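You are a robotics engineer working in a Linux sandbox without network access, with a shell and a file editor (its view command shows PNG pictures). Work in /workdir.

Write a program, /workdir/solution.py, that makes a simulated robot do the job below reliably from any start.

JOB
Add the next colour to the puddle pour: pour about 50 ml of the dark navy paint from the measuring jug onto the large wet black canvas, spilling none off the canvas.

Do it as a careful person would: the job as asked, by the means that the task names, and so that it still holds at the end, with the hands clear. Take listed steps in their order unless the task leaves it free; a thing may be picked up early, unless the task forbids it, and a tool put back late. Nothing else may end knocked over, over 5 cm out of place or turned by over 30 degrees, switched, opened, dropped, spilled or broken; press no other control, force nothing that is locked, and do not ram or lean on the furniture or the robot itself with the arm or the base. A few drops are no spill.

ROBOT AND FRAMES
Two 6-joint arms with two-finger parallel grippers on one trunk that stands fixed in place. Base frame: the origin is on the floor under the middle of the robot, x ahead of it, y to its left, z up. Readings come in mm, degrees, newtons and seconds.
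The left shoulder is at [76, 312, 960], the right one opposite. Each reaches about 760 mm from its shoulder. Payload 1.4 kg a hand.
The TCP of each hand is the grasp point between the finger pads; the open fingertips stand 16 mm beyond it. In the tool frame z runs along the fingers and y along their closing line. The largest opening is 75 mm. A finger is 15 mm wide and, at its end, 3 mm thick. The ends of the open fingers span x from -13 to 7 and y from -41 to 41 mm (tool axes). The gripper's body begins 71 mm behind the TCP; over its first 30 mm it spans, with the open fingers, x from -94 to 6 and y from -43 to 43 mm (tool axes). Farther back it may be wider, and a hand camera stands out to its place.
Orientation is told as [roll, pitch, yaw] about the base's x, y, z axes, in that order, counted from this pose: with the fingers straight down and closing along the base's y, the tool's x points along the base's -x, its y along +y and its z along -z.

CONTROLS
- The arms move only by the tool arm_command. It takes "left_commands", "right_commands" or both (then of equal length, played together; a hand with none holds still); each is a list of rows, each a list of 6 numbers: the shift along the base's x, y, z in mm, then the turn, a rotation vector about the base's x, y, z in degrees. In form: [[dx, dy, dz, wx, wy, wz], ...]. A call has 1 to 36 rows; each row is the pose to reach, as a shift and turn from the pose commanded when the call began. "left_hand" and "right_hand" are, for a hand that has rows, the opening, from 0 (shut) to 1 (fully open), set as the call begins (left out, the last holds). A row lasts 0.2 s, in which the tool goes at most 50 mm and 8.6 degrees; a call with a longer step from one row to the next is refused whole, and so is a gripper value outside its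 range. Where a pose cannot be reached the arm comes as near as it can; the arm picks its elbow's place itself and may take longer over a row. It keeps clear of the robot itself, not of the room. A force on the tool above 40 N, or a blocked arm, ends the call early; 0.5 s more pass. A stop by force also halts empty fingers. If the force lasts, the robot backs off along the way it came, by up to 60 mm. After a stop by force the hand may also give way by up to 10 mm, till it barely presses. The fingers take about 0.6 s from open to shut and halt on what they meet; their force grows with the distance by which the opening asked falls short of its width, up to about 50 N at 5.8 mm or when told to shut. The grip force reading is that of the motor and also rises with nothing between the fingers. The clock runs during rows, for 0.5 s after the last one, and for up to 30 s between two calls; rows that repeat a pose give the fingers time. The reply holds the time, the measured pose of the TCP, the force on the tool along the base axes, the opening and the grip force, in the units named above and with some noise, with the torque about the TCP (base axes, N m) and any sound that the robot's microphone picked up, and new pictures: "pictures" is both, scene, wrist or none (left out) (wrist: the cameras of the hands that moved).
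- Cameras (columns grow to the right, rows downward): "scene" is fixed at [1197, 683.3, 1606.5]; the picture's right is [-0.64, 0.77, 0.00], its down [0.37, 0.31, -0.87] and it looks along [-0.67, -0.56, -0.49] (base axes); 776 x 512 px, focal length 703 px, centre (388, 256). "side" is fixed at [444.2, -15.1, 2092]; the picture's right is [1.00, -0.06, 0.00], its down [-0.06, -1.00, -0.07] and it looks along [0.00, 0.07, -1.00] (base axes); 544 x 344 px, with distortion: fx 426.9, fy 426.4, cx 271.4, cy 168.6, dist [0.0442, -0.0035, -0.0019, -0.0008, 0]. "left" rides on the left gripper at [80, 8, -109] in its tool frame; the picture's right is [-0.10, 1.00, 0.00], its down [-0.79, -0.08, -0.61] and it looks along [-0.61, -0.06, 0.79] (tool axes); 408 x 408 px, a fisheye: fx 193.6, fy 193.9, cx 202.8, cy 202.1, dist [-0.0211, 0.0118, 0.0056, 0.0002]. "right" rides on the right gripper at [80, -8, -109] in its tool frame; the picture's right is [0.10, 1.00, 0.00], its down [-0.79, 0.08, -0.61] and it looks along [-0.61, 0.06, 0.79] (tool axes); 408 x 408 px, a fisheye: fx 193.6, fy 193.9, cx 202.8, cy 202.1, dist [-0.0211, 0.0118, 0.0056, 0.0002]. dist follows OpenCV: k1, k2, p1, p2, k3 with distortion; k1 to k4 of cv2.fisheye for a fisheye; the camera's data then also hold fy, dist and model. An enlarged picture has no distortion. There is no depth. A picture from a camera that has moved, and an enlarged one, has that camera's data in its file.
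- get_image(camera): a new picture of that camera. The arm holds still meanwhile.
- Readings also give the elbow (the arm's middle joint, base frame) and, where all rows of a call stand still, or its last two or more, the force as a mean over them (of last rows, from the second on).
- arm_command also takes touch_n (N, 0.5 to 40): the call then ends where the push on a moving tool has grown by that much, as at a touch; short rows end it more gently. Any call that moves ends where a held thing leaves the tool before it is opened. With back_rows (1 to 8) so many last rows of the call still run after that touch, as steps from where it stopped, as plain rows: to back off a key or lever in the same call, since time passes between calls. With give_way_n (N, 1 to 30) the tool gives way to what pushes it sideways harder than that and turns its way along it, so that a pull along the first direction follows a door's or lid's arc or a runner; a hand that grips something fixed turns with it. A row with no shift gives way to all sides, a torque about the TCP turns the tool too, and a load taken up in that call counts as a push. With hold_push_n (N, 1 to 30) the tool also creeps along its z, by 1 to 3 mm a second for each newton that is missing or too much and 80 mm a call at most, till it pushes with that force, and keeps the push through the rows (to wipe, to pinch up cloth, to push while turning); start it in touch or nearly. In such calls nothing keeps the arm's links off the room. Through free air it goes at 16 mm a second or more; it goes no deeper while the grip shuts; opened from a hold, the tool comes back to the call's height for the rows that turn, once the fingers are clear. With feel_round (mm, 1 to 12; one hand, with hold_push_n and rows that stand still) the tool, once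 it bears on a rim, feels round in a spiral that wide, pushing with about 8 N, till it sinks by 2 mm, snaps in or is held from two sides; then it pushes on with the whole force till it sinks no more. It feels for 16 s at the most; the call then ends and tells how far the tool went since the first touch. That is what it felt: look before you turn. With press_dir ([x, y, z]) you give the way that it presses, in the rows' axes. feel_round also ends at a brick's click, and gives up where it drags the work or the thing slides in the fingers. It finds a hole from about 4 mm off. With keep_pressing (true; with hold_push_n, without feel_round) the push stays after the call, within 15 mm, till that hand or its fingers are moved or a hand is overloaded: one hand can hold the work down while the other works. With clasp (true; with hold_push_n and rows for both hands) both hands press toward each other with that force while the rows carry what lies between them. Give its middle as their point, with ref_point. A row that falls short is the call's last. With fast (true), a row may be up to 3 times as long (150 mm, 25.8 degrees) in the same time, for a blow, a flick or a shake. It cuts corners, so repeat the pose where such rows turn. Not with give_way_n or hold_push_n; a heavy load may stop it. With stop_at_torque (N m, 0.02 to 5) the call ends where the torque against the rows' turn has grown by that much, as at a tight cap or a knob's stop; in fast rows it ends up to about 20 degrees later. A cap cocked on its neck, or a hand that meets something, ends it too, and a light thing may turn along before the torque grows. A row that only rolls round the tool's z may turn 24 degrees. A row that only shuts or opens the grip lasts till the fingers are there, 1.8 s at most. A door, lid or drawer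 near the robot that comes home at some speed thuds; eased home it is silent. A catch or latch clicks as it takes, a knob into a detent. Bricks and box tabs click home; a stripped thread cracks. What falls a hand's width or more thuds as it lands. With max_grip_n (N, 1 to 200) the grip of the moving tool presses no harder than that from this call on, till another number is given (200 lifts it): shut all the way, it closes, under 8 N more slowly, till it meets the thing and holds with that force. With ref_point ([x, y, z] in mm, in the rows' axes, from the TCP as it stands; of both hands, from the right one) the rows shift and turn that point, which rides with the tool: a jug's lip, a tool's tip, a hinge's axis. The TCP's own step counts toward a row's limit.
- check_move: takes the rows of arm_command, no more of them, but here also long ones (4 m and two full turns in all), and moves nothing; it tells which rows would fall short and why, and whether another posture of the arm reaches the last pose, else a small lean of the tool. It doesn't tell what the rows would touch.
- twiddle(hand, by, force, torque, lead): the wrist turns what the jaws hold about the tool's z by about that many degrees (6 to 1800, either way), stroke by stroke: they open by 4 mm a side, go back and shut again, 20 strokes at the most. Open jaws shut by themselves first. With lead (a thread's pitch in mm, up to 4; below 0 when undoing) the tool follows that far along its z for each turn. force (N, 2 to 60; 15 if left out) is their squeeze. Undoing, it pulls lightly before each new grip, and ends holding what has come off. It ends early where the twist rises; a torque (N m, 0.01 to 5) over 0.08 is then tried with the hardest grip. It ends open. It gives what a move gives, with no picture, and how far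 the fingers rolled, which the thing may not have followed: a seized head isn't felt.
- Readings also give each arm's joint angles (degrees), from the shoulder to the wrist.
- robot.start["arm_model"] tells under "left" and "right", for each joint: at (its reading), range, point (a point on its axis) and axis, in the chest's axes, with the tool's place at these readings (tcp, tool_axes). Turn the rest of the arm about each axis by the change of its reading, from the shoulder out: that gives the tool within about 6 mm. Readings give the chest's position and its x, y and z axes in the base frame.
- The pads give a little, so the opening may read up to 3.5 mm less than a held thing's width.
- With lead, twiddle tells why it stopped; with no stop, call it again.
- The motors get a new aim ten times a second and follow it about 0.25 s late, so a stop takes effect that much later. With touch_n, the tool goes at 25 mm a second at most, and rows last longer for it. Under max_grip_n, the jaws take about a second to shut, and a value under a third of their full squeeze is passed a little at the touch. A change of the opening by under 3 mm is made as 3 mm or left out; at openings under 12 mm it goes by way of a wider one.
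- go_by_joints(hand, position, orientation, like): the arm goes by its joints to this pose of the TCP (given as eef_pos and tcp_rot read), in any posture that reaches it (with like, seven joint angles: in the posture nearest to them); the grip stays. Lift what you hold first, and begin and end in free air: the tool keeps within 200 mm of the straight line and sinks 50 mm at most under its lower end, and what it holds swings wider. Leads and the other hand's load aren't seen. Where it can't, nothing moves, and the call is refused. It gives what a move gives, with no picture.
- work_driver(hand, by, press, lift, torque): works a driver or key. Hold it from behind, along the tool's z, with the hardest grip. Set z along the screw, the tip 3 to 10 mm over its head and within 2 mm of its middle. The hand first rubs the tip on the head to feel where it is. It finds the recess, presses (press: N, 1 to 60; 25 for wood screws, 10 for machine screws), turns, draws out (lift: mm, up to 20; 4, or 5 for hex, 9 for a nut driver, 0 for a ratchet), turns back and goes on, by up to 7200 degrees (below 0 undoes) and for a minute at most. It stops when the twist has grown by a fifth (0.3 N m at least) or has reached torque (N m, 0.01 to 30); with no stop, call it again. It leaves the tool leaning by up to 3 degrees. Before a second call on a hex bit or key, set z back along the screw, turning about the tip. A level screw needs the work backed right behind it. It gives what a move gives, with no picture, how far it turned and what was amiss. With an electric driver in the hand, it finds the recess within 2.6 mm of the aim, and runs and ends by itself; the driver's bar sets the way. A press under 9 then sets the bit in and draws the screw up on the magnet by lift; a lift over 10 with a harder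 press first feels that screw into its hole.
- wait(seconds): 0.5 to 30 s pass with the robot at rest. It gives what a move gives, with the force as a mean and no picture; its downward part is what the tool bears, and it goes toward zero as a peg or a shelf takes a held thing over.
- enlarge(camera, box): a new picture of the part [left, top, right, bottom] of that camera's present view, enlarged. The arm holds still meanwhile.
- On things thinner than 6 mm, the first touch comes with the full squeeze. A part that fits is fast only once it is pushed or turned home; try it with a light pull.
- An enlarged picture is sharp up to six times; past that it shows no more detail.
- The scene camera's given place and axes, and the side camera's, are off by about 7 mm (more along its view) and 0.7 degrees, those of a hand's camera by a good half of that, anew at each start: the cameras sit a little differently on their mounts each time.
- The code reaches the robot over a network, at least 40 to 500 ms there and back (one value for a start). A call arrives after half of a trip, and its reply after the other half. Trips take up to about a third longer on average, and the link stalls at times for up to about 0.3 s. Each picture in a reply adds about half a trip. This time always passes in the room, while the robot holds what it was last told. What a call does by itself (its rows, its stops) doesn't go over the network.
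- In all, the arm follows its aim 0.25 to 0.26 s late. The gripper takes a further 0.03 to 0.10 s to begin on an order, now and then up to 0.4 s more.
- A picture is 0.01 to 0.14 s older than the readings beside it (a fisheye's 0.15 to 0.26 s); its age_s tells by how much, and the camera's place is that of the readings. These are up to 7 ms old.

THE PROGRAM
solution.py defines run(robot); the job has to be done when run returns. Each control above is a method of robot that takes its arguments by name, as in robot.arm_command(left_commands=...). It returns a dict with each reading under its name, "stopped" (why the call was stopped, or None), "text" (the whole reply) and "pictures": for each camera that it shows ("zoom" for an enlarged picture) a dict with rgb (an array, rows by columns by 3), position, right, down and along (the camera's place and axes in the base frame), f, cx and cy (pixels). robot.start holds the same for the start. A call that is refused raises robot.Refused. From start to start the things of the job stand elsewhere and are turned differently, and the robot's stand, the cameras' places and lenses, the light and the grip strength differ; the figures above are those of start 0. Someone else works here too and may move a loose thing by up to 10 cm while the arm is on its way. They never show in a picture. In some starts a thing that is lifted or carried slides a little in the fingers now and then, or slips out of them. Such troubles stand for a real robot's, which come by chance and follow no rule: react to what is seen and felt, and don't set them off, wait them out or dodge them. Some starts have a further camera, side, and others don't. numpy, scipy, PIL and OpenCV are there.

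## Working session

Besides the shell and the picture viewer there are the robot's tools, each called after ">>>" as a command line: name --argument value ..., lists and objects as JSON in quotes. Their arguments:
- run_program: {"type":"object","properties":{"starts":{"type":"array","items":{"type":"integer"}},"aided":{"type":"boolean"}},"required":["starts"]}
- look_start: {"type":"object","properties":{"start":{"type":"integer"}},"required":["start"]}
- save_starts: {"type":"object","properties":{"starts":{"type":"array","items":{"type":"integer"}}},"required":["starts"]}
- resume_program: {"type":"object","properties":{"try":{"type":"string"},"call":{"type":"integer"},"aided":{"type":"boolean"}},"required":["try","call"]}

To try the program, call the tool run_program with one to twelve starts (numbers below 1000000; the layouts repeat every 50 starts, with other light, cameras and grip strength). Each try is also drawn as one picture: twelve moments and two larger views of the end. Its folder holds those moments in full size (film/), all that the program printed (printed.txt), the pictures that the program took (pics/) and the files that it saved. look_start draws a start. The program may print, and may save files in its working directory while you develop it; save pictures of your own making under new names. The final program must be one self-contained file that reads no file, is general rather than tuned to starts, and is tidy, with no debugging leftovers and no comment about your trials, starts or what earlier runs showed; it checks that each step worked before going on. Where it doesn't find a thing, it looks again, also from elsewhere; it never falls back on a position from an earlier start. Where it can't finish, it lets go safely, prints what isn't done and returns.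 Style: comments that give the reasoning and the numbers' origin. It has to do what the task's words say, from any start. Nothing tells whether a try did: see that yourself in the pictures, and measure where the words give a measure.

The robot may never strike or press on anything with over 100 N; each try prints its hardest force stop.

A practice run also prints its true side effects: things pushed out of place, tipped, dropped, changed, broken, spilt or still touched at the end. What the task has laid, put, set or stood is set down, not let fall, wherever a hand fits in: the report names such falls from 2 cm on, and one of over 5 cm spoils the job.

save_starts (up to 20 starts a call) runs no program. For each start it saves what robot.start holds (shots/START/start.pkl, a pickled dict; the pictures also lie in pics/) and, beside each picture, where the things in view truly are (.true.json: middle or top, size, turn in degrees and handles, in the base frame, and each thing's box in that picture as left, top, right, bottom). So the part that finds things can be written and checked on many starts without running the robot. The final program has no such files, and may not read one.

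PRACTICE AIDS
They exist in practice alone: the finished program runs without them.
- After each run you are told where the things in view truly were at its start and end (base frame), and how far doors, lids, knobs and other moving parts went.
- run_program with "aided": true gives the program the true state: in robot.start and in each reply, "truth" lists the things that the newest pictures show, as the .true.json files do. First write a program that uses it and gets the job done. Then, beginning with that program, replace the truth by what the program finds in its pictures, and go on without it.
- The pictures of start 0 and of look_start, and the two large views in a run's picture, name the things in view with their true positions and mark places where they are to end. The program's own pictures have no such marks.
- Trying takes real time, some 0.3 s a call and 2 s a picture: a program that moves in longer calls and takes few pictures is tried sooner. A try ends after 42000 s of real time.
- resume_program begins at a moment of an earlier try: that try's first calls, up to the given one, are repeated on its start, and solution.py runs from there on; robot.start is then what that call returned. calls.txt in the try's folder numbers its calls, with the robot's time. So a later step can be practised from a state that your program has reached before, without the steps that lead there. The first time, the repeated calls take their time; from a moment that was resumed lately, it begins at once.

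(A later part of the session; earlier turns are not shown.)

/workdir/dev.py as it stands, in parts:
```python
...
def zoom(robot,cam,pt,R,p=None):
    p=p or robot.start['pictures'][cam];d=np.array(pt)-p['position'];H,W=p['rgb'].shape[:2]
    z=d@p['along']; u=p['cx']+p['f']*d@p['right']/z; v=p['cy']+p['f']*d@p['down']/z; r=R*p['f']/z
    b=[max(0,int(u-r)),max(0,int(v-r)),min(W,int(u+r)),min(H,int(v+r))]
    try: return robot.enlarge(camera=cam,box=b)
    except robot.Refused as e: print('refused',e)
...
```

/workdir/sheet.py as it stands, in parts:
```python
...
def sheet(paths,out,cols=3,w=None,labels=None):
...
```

```bash
cd /workdir && cat e5.py && echo ------- && cat e6.py && echo ------ && cat e7.py && cat mk.sh sheet.py data.py summ.py
```

```text
def run(robot):
    tr=truth(robot.start);J=jug_frame(tr['measuring jug']);A=Arm2(robot,'right');B=Arm2(robot,'left')
    c=tr['large wet canvas'];pud=np.array([*c['centre'][:2],950])+Rz(c['yaw'])@[60,52,0]
    G=rim_grasp2(140,63,1,depth=16,lean=4);P=J@G
    B.joint(look_pose('left',pud,400,33,-48))
    A.line(up(A.aim,90))
    A.joint(T(Ry(-50)@DOWN,[400,-400,1150]))
    A.joint(up(P,100),hand=0.45)
    A.com=(inv(G)@[0,0,40,1])[:3]
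    sc=np.array(tr['kitchen scale']['centre'])
    J2=T(Rz(tr['measuring jug']['yaw']-30),[sc[0]-25,sc[1],918])
    def pick(P):
        A.line(P,mm=15);A.hold(5,hand=0);A.load=5;A.line(up(P,50),mm=15)
    def weigh():
        A.line(up(J@G,85),mm=20,deg=3)
        A.line(up(J2@G,42),mm=20,deg=3)
        A.line(up(J2@G,0),mm=8)
        for l in (2.5,0): A.load=l;A.hold(1)
        A.hold(5,hand=.45)
        A.line(up(A.aim,50));robot.wait(seconds=1)
        zoom(robot,'side',sc,150)
    def look(pt):
        zoom(robot,'scene',pt,130);zoom(robot,'side',pt,130);hzoom(robot,B,pt,110)
    pick(P);weigh();look(pud)
    for pt,ths in ((pud+[-10,-25,0],(48,51,52,53,54,54,54,54,54)),(pud+[-10,-25,0],(52,55,56,57,57,57,57)),(np.array([470,20,950.]),(55,58,59,60,61,61,61))):
        pick(J2@G);A.line(up(J@G,85),mm=20,deg=3)
        def pp(yaw,th): return tilted(pt+[0,0,max(60,124*np.cos(np.radians(th))-26*np.sin(np.radians(th))+35)],yaw,th)@G
        yaw=max(range(-180,180,5),key=lambda y:margin('right',[pp(y,t) for t in range(0,80,10)]).min())
        A.line(pp(yaw,0),mm=20,deg=3)
        last=0
        for th in ths:
            r=A.path([pp(yaw,t) for t in np.linspace(last,th,int((th-last)/1.5)+2)[1:]]+[pp(yaw,th)]*4);last=th
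            hzoom(robot,B,pt+[0,0,30],110)
        r=A.path([pp(yaw,t) for t in np.linspace(last,0,20)])
        weigh();look(pt)
    robot.wait(seconds=30);look(pud)
    savelog()
-------
def run(robot):
    tr=truth(robot.start);J=jug_frame(tr['measuring jug']);A=Arm2(robot,'right');B=Arm2(robot,'left')
    c=tr['large wet canvas'];pud=np.array([*c['centre'][:2],950])+Rz(c['yaw'])@[60,52,0]
    G=rim_grasp2(140,63,1,depth=16,lean=4);P=J@G
    B.joint(look_pose('left',pud,400,33,-48))
    A.line(up(A.aim,90))
    A.joint(T(Ry(-50)@DOWN,[400,-400,1150]))
    A.joint(up(P,100),hand=0.45)
    A.com=(inv(G)@[0,0,40,1])[:3]
    sc=np.array(tr['kitchen scale']['centre'])
    J2=T(Rz(tr['measuring jug']['yaw']-30),[sc[0]-25,sc[1],918])
    def pick(P):
        A.line(P,mm=15);A.hold(5,hand=0);A.load=4.6;A.line(up(P,85),mm=15)
    def weigh():
        A.line(up(J@G,85),mm=20,deg=3)
        A.line(up(J2@G,42),mm=20,deg=3)
        A.line(up(J2@G,0),mm=8)
        for l in (2.5,0): A.load=l;A.hold(1)
        A.hold(5,hand=.45)
        A.line(up(A.aim,50));robot.wait(seconds=1)
        zoom(robot,'side',sc,150)
    pick(P)
    pt=pud+[-5,-8,0]
    def pp(yaw,th): return tilted(pt+[0,0,max(60,124*np.cos(np.radians(th))-26*np.sin(np.radians(th))+30)],yaw,th)@G
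    yaw=max(range(-180,180,5),key=lambda y:margin('right',[pp(y,t) for t in range(0,80,10)]).min())
    A.line(pp(yaw,0),mm=20,deg=3)
    def snap(n,dt):
        for i in range(n):
            if dt: r=robot.wait(seconds=dt);print('snap',r['clock'],[x for x in r['text'].split('\n')[19:]])
            hzoom(robot,B,pt+[0,-20,65],125)
    A.path([pp(yaw,t) for t in np.linspace(0,54,36)])
    snap(6,1)
    A.path([pp(yaw,t) for t in np.linspace(54,35,6)[1:]])
    snap(1,0);snap(5,1)
    A.path([pp(yaw,t) for t in np.linspace(35,0,12)[1:]])
    snap(1,0);snap(3,1);snap(2,5)
    weigh();zoom(robot,'side',pud+[0,-100,0],250)
    savelog()
------
def run(robot):
    r=robot.get_image(camera='left');p=r['pictures']['left']
    pt=np.array([590,35,1040.]);u,v=project(p,pt);k=115/np.linalg.norm(pt-p['position'])*p['f']
    b=[int(u-k),max(0,int(v-k)),int(u+k),int(v+k)]
    for dt in (0,0,0,1,1,2,3,3,5,5,10,20):
        if dt: robot.wait(seconds=dt)
        robot.enlarge(camera='left',box=b)
#!/bin/bash
# usage: mk.sh a.py b.py ... -> solution.py
cat "$@" | grep -v -E '^from (kin|dev|vis) import' > solution.py
import sys
from PIL import Image, ImageDraw
def sheet(paths,out,cols=3,w=None,labels=None):
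    ims=[Image.open(p).convert('RGB') if isinstance(p,str) else Image.fromarray(p) for p in paths]
    if w: ims=[i.resize((w,int(i.height*w/i.width)),Image.LANCZOS) for i in ims]
    W=max(i.width for i in ims);H=max(i.height for i in ims)
    rows=(len(ims)+cols-1)//cols
    S=Image.new('RGB',(W*cols,H*rows))
    d=ImageDraw.Draw(S)
    for k,i in enumerate(ims):
        S.paste(i,((k%cols)*W,(k//cols)*H))
        if labels: d.text(((k%cols)*W+4,(k//cols)*H+4),str(labels[k]),fill=(0,255,0))
    S.save(out)
import json,pickle,glob,numpy as np
from dev2 import *
def things(s):
    th={}
    for f in glob.glob(f'shots/{s}/pics/*.true.json'):
        for t in json.load(open(f))['things']: th[t['name']]=t
    return th
def start(s): return pickle.load(open(f'shots/{s}/start.pkl','rb'))
def table_frame(th):
    if 'kitchen scale' in th: t=th['kitchen scale'];return T(Rz(t['yaw']-92),[*t['centre'][:2],0])
    t=th['white paint cup'];return T(Rz(t['yaw']-90),[*t['centre'][:2],0])@T(p=[-17,-1046,0])
import json,pickle,glob,os,numpy as np
for s in sorted(int(x) for x in os.listdir('shots')):
    th={}
    for f in glob.glob(f'shots/{s}/pics/*.true.json'):
        for t in json.load(open(f))['things']: th[t['name']]=t
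    d=pickle.load(open(f'shots/{s}/start.pkl','rb'))
    j=th.get('measuring jug'); c=th.get('large wet canvas')
    print(s,'jug',j['centre'],j['size'],j['yaw'],j['foot_top_z'],j['handles'],'| canvas',c['centre'],c['size'],c['yaw'],c['tilt'],c['foot_top_z'],list(d['pictures']))
```

View /workdir/start0/pics/000_scene.png

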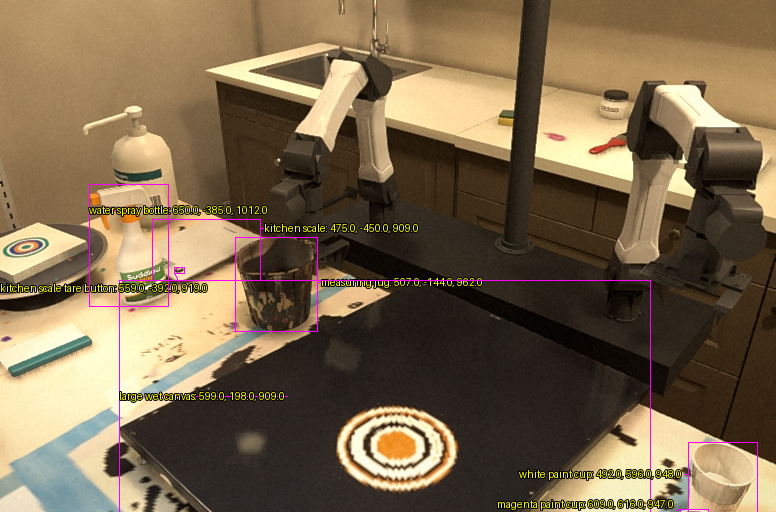

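```bash
cd /workdir && ls runs runs/013_start2 runs/013_start2/pics | head -120; python summ.py; cat shots/0/pics/000_scene.true.json | head -80
```

```text
runs:
004_start0
004_start5
004_start6
005_start2
006_start2
007_start2
008_start2
009_start2
010_start2
011_start2
012_start2
013_start2
014_start2

runs/013_start2:
calls.txt
film
film.png
log.pkl
pics
printed.txt
solution.py

runs/013_start2/pics:
000_left.json
000_left.png
000_right.json
000_right.png
000_scene.json
000_scene.png
000_side.json
000_side.png
016_zoom.json
016_zoom.png
018_zoom.json
018_zoom.png
021_zoom.json
021_zoom.png
023_zoom.json
023_zoom.png
025_zoom.json
025_zoom.png
028_zoom.json
028_zoom.png
030_zoom.json
030_zoom.png
032_zoom.json
032_zoom.png
035_zoom.json
035_zoom.png
037_zoom.json
037_zoom.png
039_zoom.json
039_zoom.png
042_zoom.json
042_zoom.png
044_zoom.json
044_zoom.png
047_zoom.json
047_zoom.png
049_zoom.json
049_zoom.png
051_zoom.json
051_zoom.png
054_zoom.json
054_zoom.png
057_zoom.json
057_zoom.png
069_zoom.json
069_zoom.png
070_zoom.json
070_zoom.png
0 jug [507.0, -144.0, 962.0] [162.0, 133.0, 124.0] 2.0 [900.0, 1024.0] [[431.0, -146.0, 972.0]] | canvas [599.0, 198.0, 909.0] [610.0, 466.0, 50.0] -3.0 3 [865.0, 953.0] ['scene', 'right', 'left', 'side']
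1 jug [526.0, -253.0, 962.0] [162.0, 133.0, 124.0] 111.0 [900.0, 1024.0] [[553.0, -324.0, 972.0]] | canvas [752.0, 136.0, 925.0] [610.0, 466.0, 50.0] 178.0 0 [900.0, 950.0] ['scene', 'right', 'left', 'side']
2 jug [513.0, -289.0, 962.0] [162.0, 133.0, 124.0] 115.0 [900.0, 1024.0] [[545.0, -358.0, 972.0]] | canvas [656.0, 116.0, 925.0] [610.0, 466.0, 50.0] 173.0 0 [900.0, 950.0] ['scene', 'right', 'left', 'side']
3 jug [590.0, -112.0, 962.0] [162.0, 133.0, 124.0] -39.0 [900.0, 1024.0] [[531.0, -65.0, 972.0]] | canvas [773.0, 253.0, 925.0] [610.0, 466.0, 50.0] 1.0 0 [900.0, 950.0] ['scene', 'right', 'left', 'side']
4 jug [646.0, -198.0, 962.0] [162.0, 133.0, 124.0] -126.0 [900.0, 1024.0] [[690.0, -137.0, 972.0]] | canvas [641.0, 217.0, 925.0] [610.0, 466.0, 50.0] -12.0 0 [900.0, 950.0] ['scene', 'right', 'left', 'side']
5 jug [550.0, -143.0, 962.0] [162.0, 133.0, 124.0] -13.0 [900.0, 1024.0] [[476.0, -125.0, 972.0]] | canvas [708.0, 284.0, 925.0] [610.0, 466.0, 50.0] -5.0 0 [900.0, 950.0] ['scene', 'right', 'left', 'side']
6 jug [571.0, -244.0, 962.0] [162.0, 133.0, 124.0] -144.0 [900.0, 1024.0] [[632.0, -199.0, 972.0]] | canvas [725.0, 196.0, 925.0] [610.0, 466.0, 50.0] -8.0 0 [900.0, 950.0] ['scene', 'right', 'left', 'side']
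7 jug [618.0, 327.0, 962.0] [162.0, 133.0, 124.0] 52.0 [900.0, 1024.0] [[571.0, 268.0, 972.0]] | canvas [410.0, 725.0, 925.0] [610.0, 466.0, 50.0] 37.0 0 [900.0, 950.0] ['scene', 'right', 'left', 'side']
8 jug [519.0, -197.0, 962.0] [162.0, 133.0, 124.0] -8.0 [900.0, 1024.0] [[444.0, -186.0, 972.0]] | canvas [765.0, 209.0, 925.0] [610.0, 466.0, 50.0] 9.0 0 [900.0, 950.0] ['scene', 'right', 'left', 'side']
9 jug [555.0, -205.0, 962.0] [162.0, 133.0, 124.0] -17.0 [900.0, 1024.0] [[483.0, -183.0, 972.0]] | canvas [741.0, 174.0, 925.0] [610.0, 466.0, 50.0] -176.0 0 [900.0, 950.0] ['scene', 'right', 'left', 'side']
10 jug [475.0, -237.0, 962.0] [162.0, 133.0, 124.0] -81.0 [900.0, 1024.0] [[463.0, -162.0, 972.0]] | canvas [700.0, 250.0, 925.0] [610.0, 466.0, 50.0] 90.0 0 [900.0, 950.0] ['scene', 'right', 'left', 'side']
11 jug [552.0, -246.0, 962.0] [162.0, 133.0, 124.0] -108.0 [900.0, 1024.0] [[575.0, -174.0, 972.0]] | canvas [734.0, 198.0, 925.0] [610.0, 466.0, 50.0] 166.0 0 [900.0, 950.0] ['scene', 'right', 'left', 'side']
12 jug [610.0, -217.0, 962.0] [162.0, 133.0, 124.0] -85.0 [900.0, 1024.0] [[603.0, -141.0, 972.0]] | canvas [646.0, 208.0, 925.0] [610.0, 466.0, 50.0] -93.0 0 [900.0, 950.0] ['scene', 'right', 'left', 'side']
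13 jug [511.0, -189.0, 962.0] [162.0, 133.0, 124.0] -162.0 [900.0, 1024.0] [[583.0, -165.0, 972.0]] | canvas [694.0, 198.0, 925.0] [610.0, 466.0, 50.0] 170.0 0 [900.0, 950.0] ['scene', 'right', 'left', 'side']
14 jug [513.0, -168.0, 962.0] [162.0, 133.0, 124.0] -5.0 [900.0, 1024.0] [[437.0, -162.0, 972.0]] | canvas [691.0, 292.0, 925.0] [610.0, 466.0, 50.0] 164.0 0 [900.0, 950.0] ['scene', 'right', 'left', 'side']
15 jug [677.0, -178.0, 962.0] [162.0, 133.0, 124.0] -70.0 [900.0, 1024.0] [[651.0, -107.0, 972.0]] | canvas [602.0, 241.0, 925.0] [610.0, 466.0, 50.0] -90.0 0 [900.0, 950.0] ['scene', 'right', 'left', 'side']
16 jug [588.0, -254.0, 962.0] [162.0, 133.0, 124.0] -135.0 [900.0, 1024.0] [[641.0, -200.0, 972.0]] | canvas [619.0, 181.0, 925.0] [610.0, 466.0, 50.0] 174.0 0 [900.0, 950.0] ['scene', 'right', 'left', 'side']
17 jug [647.0, -193.0, 962.0] [162.0, 133.0, 124.0] 96.0 [900.0, 1024.0] [[655.0, -269.0, 972.0]] | canvas [685.0, 237.0, 925.0] [610.0, 466.0, 50.0] 5.0 0 [900.0, 950.0] ['scene', 'right', 'left', 'side']
18 jug [440.0, -505.0, 962.0] [162.0, 133.0, 124.0] -173.0 [900.0, 1024.0] [[515.0, -496.0, 972.0]] | canvas [670.0, -107.0, 925.0] [610.0, 466.0, 50.0] -9.0 0 [900.0, 950.0] ['scene', 'right', 'left', 'side']
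19 jug [431.0, -198.0, 962.0] [162.0, 133.0, 124.0] -27.0 [900.0, 1024.0] [[364.0, -164.0, 972.0]] | canvas [700.0, 209.0, 925.0] [610.0, 466.0, 50.0] -6.0 0 [900.0, 950.0] ['scene', 'right', 'left', 'side']
20 jug [651.0, -227.0, 962.0] [162.0, 133.0, 124.0] -143.0 [900.0, 1024.0] [[711.0, -182.0, 972.0]] | canvas [699.0, 240.0, 925.0] [610.0, 466.0, 50.0] -12.0 0 [900.0, 950.0] ['scene', 'right', 'left', 'side']
21 jug [638.0, 377.0, 962.0] [162.0, 133.0, 124.0] 54.0 [900.0, 1024.0] [[593.0, 316.0, 972.0]] | canvas [342.0, 727.0, 925.0] [610.0, 466.0, 50.0] 27.0 0 [900.0, 950.0] ['scene', 'right', 'left', 'side']
22 jug [501.0, -220.0, 962.0] [162.0, 133.0, 124.0] -115.0 [900.0, 1024.0] [[533.0, -151.0, 972.0]] | canvas [711.0, 190.0, 925.0] [610.0, 466.0, 50.0] 12.0 0 [900.0, 950.0] ['scene', 'right', 'left', 'side']
23 jug [672.0, -256.0, 962.0] [162.0, 133.0, 124.0] -93.0 [900.0, 1024.0] [[676.0, -180.0, 972.0]] | canvas [779.0, 227.0, 925.0] [610.0, 466.0, 50.0] 175.0 0 [900.0, 950.0] ['scene', 'right', 'left', 'side']
24 jug [655.0, -169.0, 962.0] [162.0, 133.0, 124.0] -80.0 [900.0, 1024.0] [[642.0, -94.0, 972.0]] | canvas [780.0, 280.0, 925.0] [610.0, 466.0, 50.0] -163.0 0 [900.0, 950.0] ['scene', 'right', 'left', 'side']
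25 jug [672.0, -155.0, 962.0] [162.0, 133.0, 124.0] -125.0 [900.0, 1024.0] [[715.0, -93.0, 972.0]] | canvas [634.0, 342.0, 908.0] [610.0, 466.0, 50.0] -2.0 4 [864.0, 952.0] ['scene', 'right', 'left', 'side']
26 jug [574.0, -263.0, 962.0] [162.0, 133.0, 124.0] 0.0 [900.0, 1024.0] [[498.0, -263.0, 972.0]] | canvas [733.0, 212.0, 925.0] [610.0, 466.0, 50.0] 3.0 0 [900.0, 950.0] ['scene', 'right', 'left', 'side']
27 jug [582.0, -215.0, 962.0] [162.0, 133.0, 124.0] 160.0 [900.0, 1024.0] [[652.0, -241.0, 972.0]] | canvas [741.0, 201.0, 909.0] [610.0, 466.0, 50.0] -175.0 4 [864.0, 954.0] ['scene', 'right', 'left', 'side']
28 jug [527.0, -195.0, 962.0] [162.0, 133.0, 124.0] 118.0 [900.0, 1024.0] [[563.0, -261.0, 972.0]] | canvas [785.0, 259.0, 925.0] [610.0, 466.0, 50.0] 175.0 0 [900.0, 950.0] ['scene', 'right', 'left', 'side']
29 jug [545.0, -270.0, 962.0] [162.0, 133.0, 124.0] 24.0 [900.0, 1024.0] [[476.0, -300.0, 972.0]] | canvas [764.0, 174.0, 925.0] [610.0, 466.0, 50.0] 9.0 0 [900.0, 950.0] ['scene', 'right', 'left', 'side']
30 jug [614.0, -126.0, 962.0] [162.0, 133.0, 124.0] 93.0 [900.0, 1024.0] [[618.0, -202.0, 972.0]] | canvas [612.0, 328.0, 925.0] [610.0, 466.0, 50.0] -165.0 0 [900.0, 950.0] ['scene', 'right', 'left', 'side']
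31 jug [542.0, -213.0, 962.0] [162.0, 133.0, 124.0] -113.0 [900.0, 1024.0] [[571.0, -143.0, 972.0]] | canvas [710.0, 212.0, 925.0] [610.0, 466.0, 50.0] -16.0 0 [900.0, 950.0] ['scene', 'right', 'left', 'side']
32 jug [186.0, -542.0, 962.0] [162.0, 133.0, 124.0] -34.0 [900.0, 1024.0] [[123.0, -500.0, 972.0]] | canvas [729.0, -469.0, 925.0] [610.0, 466.0, 50.0] -136.0 0 [900.0, 950.0] ['scene', 'right', 'left', 'side']
33 jug [612.0, -215.0, 962.0] [162.0, 133.0, 124.0] -27.0 [900.0, 1024.0] [[545.0, -181.0, 972.0]] | canvas [690.0, 303.0, 908.0] [610.0, 466.0, 50.0] -180.0 3 [865.0, 951.0] ['scene', 'right', 'left', 'side']
34 jug [583.0, -254.0, 962.0] [162.0, 133.0, 124.0] -164.0 [900.0, 1024.0] [[655.0, -233.0, 972.0]] | canvas [764.0, 243.0, 925.0] [610.0, 466.0, 50.0] 169.0 0 [900.0, 950.0] ['scene', 'right', 'left', 'side']
35 jug [605.0, -214.0, 962.0] [162.0, 133.0, 124.0] -22.0 [900.0, 1024.0] [[535.0, -185.0, 972.0]] | canvas [723.0, 222.0, 925.0] [610.0, 466.0, 50.0] -175.0 0 [900.0, 950.0] ['scene', 'right', 'left', 'side']
36 jug [569.0, -253.0, 962.0] [162.0, 133.0, 124.0] 94.0 [900.0, 1024.0] [[575.0, -329.0, 972.0]] | canvas [622.0, 182.0, 925.0] [610.0, 466.0, 50.0] 164.0 0 [900.0, 950.0] ['scene', 'right', 'left', 'side']
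37 jug [465.0, -246.0, 962.0] [162.0, 133.0, 124.0] -112.0 [900.0, 1024.0] [[494.0, -176.0, 972.0]] | canvas [751.0, 303.0, 925.0] [610.0, 466.0, 50.0] 0.0 0 [900.0, 950.0] ['scene', 'right', 'left', 'side']
38 jug [597.0, -277.0, 962.0] [162.0, 133.0, 124.0] -169.0 [900.0, 1024.0] [[671.0, -262.0, 972.0]] | canvas [664.0, 154.0, 925.0] [610.0, 466.0, 50.0] 90.0 0 [900.0, 950.0] ['scene', 'right', 'left', 'side']
39 jug [485.0, -195.0, 962.0] [162.0, 133.0, 124.0] 150.0 [900.0, 1024.0] [[550.0, -232.0, 972.0]] | canvas [736.0, 181.0, 925.0] [610.0, 466.0, 50.0] 6.0 0 [900.0, 950.0] ['scene', 'right', 'left', 'side']
40 jug [550.0, -179.0, 962.0] [162.0, 133.0, 124.0] 7.0 [900.0, 1024.0] [[475.0, -188.0, 972.0]] | canvas [713.0, 222.0, 925.0] [610.0, 466.0, 50.0] 169.0 0 [900.0, 950.0] ['scene', 'right', 'left', 'side']
41 jug [645.0, -145.0, 962.0] [162.0, 133.0, 124.0] 143.0 [900.0, 1024.0] [[705.0, -190.0, 972.0]] | canvas [682.0, 213.0, 908.0] [610.0, 466.0, 50.0] -180.0 3 [864.0, 951.0] ['scene', 'right', 'left', 'side']
42 jug [529.0, -155.0, 962.0] [162.0, 133.0, 124.0] 7.0 [900.0, 1024.0] [[454.0, -164.0, 972.0]] | canvas [760.0, 273.0, 925.0] [610.0, 466.0, 50.0] -3.0 0 [900.0, 950.0] ['scene', 'right', 'left', 'side']
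43 jug [582.0, -154.0, 962.0] [162.0, 133.0, 124.0] 147.0 [900.0, 1024.0] [[646.0, -194.0, 972.0]] | canvas [707.0, 321.0, 909.0] [610.0, 466.0, 50.0] 3.0 3 [865.0, 953.0] ['scene', 'right', 'left', 'side']
44 jug [538.0, -251.0, 962.0] [162.0, 133.0, 124.0] -72.0 [900.0, 1024.0] [[514.0, -179.0, 972.0]] | canvas [751.0, 192.0, 925.0] [610.0, 466.0, 50.0] 8.0 0 [900.0, 950.0] ['scene', 'right', 'left', 'side']
45 jug [600.0, -239.0, 962.0] [162.0, 133.0, 124.0] -66.0 [900.0, 1024.0] [[569.0, -170.0, 972.0]] | canvas [777.0, 236.0, 925.0] [610.0, 466.0, 50.0] 90.0 0 [900.0, 950.0] ['scene', 'right', 'left', 'side']
46 jug [600.0, -268.0, 962.0] [162.0, 133.0, 124.0] 130.0 [900.0, 1024.0] [[649.0, -326.0, 972.0]] | canvas [607.0, 233.0, 925.0] [610.0, 466.0, 50.0] 5.0 0 [900.0, 950.0] ['scene', 'right', 'left', 'side']
47 jug [586.0, -225.0, 962.0] [162.0, 133.0, 124.0] 73.0 [900.0, 1024.0] [[564.0, -297.0, 972.0]] | canvas [765.0, 240.0, 925.0] [610.0, 466.0, 50.0] 175.0 0 [900.0, 950.0] ['scene', 'right', 'left', 'side']
48 jug [628.0, -242.0, 962.0] [162.0, 133.0, 124.0] -36.0 [900.0, 1024.0] [[568.0, -198.0, 972.0]] | canvas [702.0, 169.0, 925.0] [610.0, 466.0, 50.0] 5.0 0 [900.0, 950.0] ['scene', 'right', 'left', 'side']
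49 jug [591.0, -161.0, 962.0] [162.0, 133.0, 124.0] 39.0 [900.0, 1024.0] [[532.0, -209.0, 972.0]] | canvas [713.0, 244.0, 925.0] [610.0, 466.0, 50.0] 3.0 0 [900.0, 950.0] ['scene', 'right', 'left', 'side']
{"time_s": 0.0, "things": [{"name": "measuring jug", "centre": [507.0, -144.0, 962.0], "size": [162.0, 133.0, 124.0], "yaw": 2.0, "tilt": 0, "foot_top_z": [900.0, 1024.0], "handles": [[431.0, -146.0, 972.0]], "box": [235, 237, 317, 331]}, {"name": "large wet canvas", "centre": [599.0, 198.0, 909.0], "size": [610.0, 466.0, 50.0], "yaw": -3.0, "tilt": 3, "foot_top_z": [865.0, 953.0], "box": [119, 280, 650, 512]}, {"name": "kitchen scale", "centre": [475.0, -450.0, 909.0], "size": [170.0, 220.0, 18.0], "yaw": 92.0, "tilt": 0, "foot_top_z": [900.0, 918.0], "box": [152, 219, 260, 280]}, {"name": "kitchen scale tare button", "centre": [559.0, -392.0, 919.0], "handles": [[559.0, -392.0, 921.0]], "moves": "slides", "axis": [0.0, 0.0, -1.0], "now": -0.0, "shut_open": [0.0, 2.0], "box": [174, 267, 184, 273]}, {"name": "white paint cup", "centre": [492.0, 596.0, 948.0], "size": [66.0, 66.0, 96.0], "yaw": 90.0, "tilt": 0, "foot_top_z": [900.0, 996.0], "box": [688, 442, 757, 512]}, {"name": "water spray bottle", "centre": [650.0, -385.0, 1012.0], "size": [99.0, 52.0, 225.0], "yaw": 165.0, "tilt": 0, "foot_top_z": [900.0, 1125.0], "box": [89, 184, 168, 306]}, {"name": "magenta paint cup", "centre": [609.0, 616.0, 947.0], "size": [72.0, 72.0, 94.0], "yaw": 90.0, "tilt": 0, "foot_top_z": [900.0, 994.0], "box": [680, 509, 708, 512]}]}
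```

```bash
cd /workdir && python -c "
from sheet import sheet
import glob
f=sorted(glob.glob('runs/013_start2/pics/*zoom.png'))[:12]
sheet(f,'v/a.png',4,450,[x[-12:] for x in f])
f=sorted(glob.glob('runs/012_start2/pics/*zoom.png'))
print(len(f));f=f[4:20]
sheet(f,'v/b.png',4,450,[x[-12:] for x in f])
"; cat runs/012_start2/calls.txt | cut -c1-150 | head -70
```

```text
42
1 3.8 s arm_command
2 5.5 s arm_command
3 8.8 s arm_command
4 12.2 s arm_command
5 14.9 s arm_command
6 16.9 s arm_command
7 19.4 s arm_command
8 20.6 s arm_command
9 24.5 s arm_command
10 26.8 s arm_command
11 28.1 s arm_command
12 29.3 s arm_command
13 31.1 s arm_command
14 32.6 s arm_command
15 34.2 s wait
16 34.4 s enlarge
17 34.6 s enlarge
18 34.8 s enlarge
19 35.0 s enlarge
20 36.8 s arm_command
21 38.8 s arm_command
22 41.3 s arm_command
23 45.1 s arm_command
24 50.2 s arm_command
25 58.1 s arm_command
26 59.0 s arm_command
27 59.1 s enlarge
28 61.2 s arm_command
29 61.4 s enlarge
30 63.1 s arm_command
31 63.2 s enlarge
32 65.0 s arm_command
33 65.1 s enlarge
34 66.8 s arm_command
35 67.0 s enlarge
36 68.7 s arm_command
37 68.9 s enlarge
38 70.6 s arm_command
39 70.8 s enlarge
40 72.5 s arm_command
41 72.6 s enlarge
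42 74.4 s arm_command
43 74.5 s enlarge
44 79.3 s arm_command
45 84.4 s arm_command
46 88.3 s arm_command
47 90.5 s arm_command
48 91.8 s arm_command
49 93.0 s arm_command
50 94.9 s arm_command
51 96.3 s arm_command
52 98.0 s wait
53 98.2 s enlarge
54 98.4 s enlarge
55 98.6 s enlarge
56 98.8 s enlarge
57 100.6 s arm_command
58 102.5 s arm_command
59 104.9 s arm_command
60 108.8 s arm_command
61 113.9 s arm_command
62 121.7 s arm_command
63 123.0 s arm_command
64 123.1 s enlarge
65 125.3 s arm_command
66 125.4 s enlarge
67 127.1 s arm_command
68 127.3 s enlarge
69 129.0 s arm_command
70 129.1 s enlarge
```

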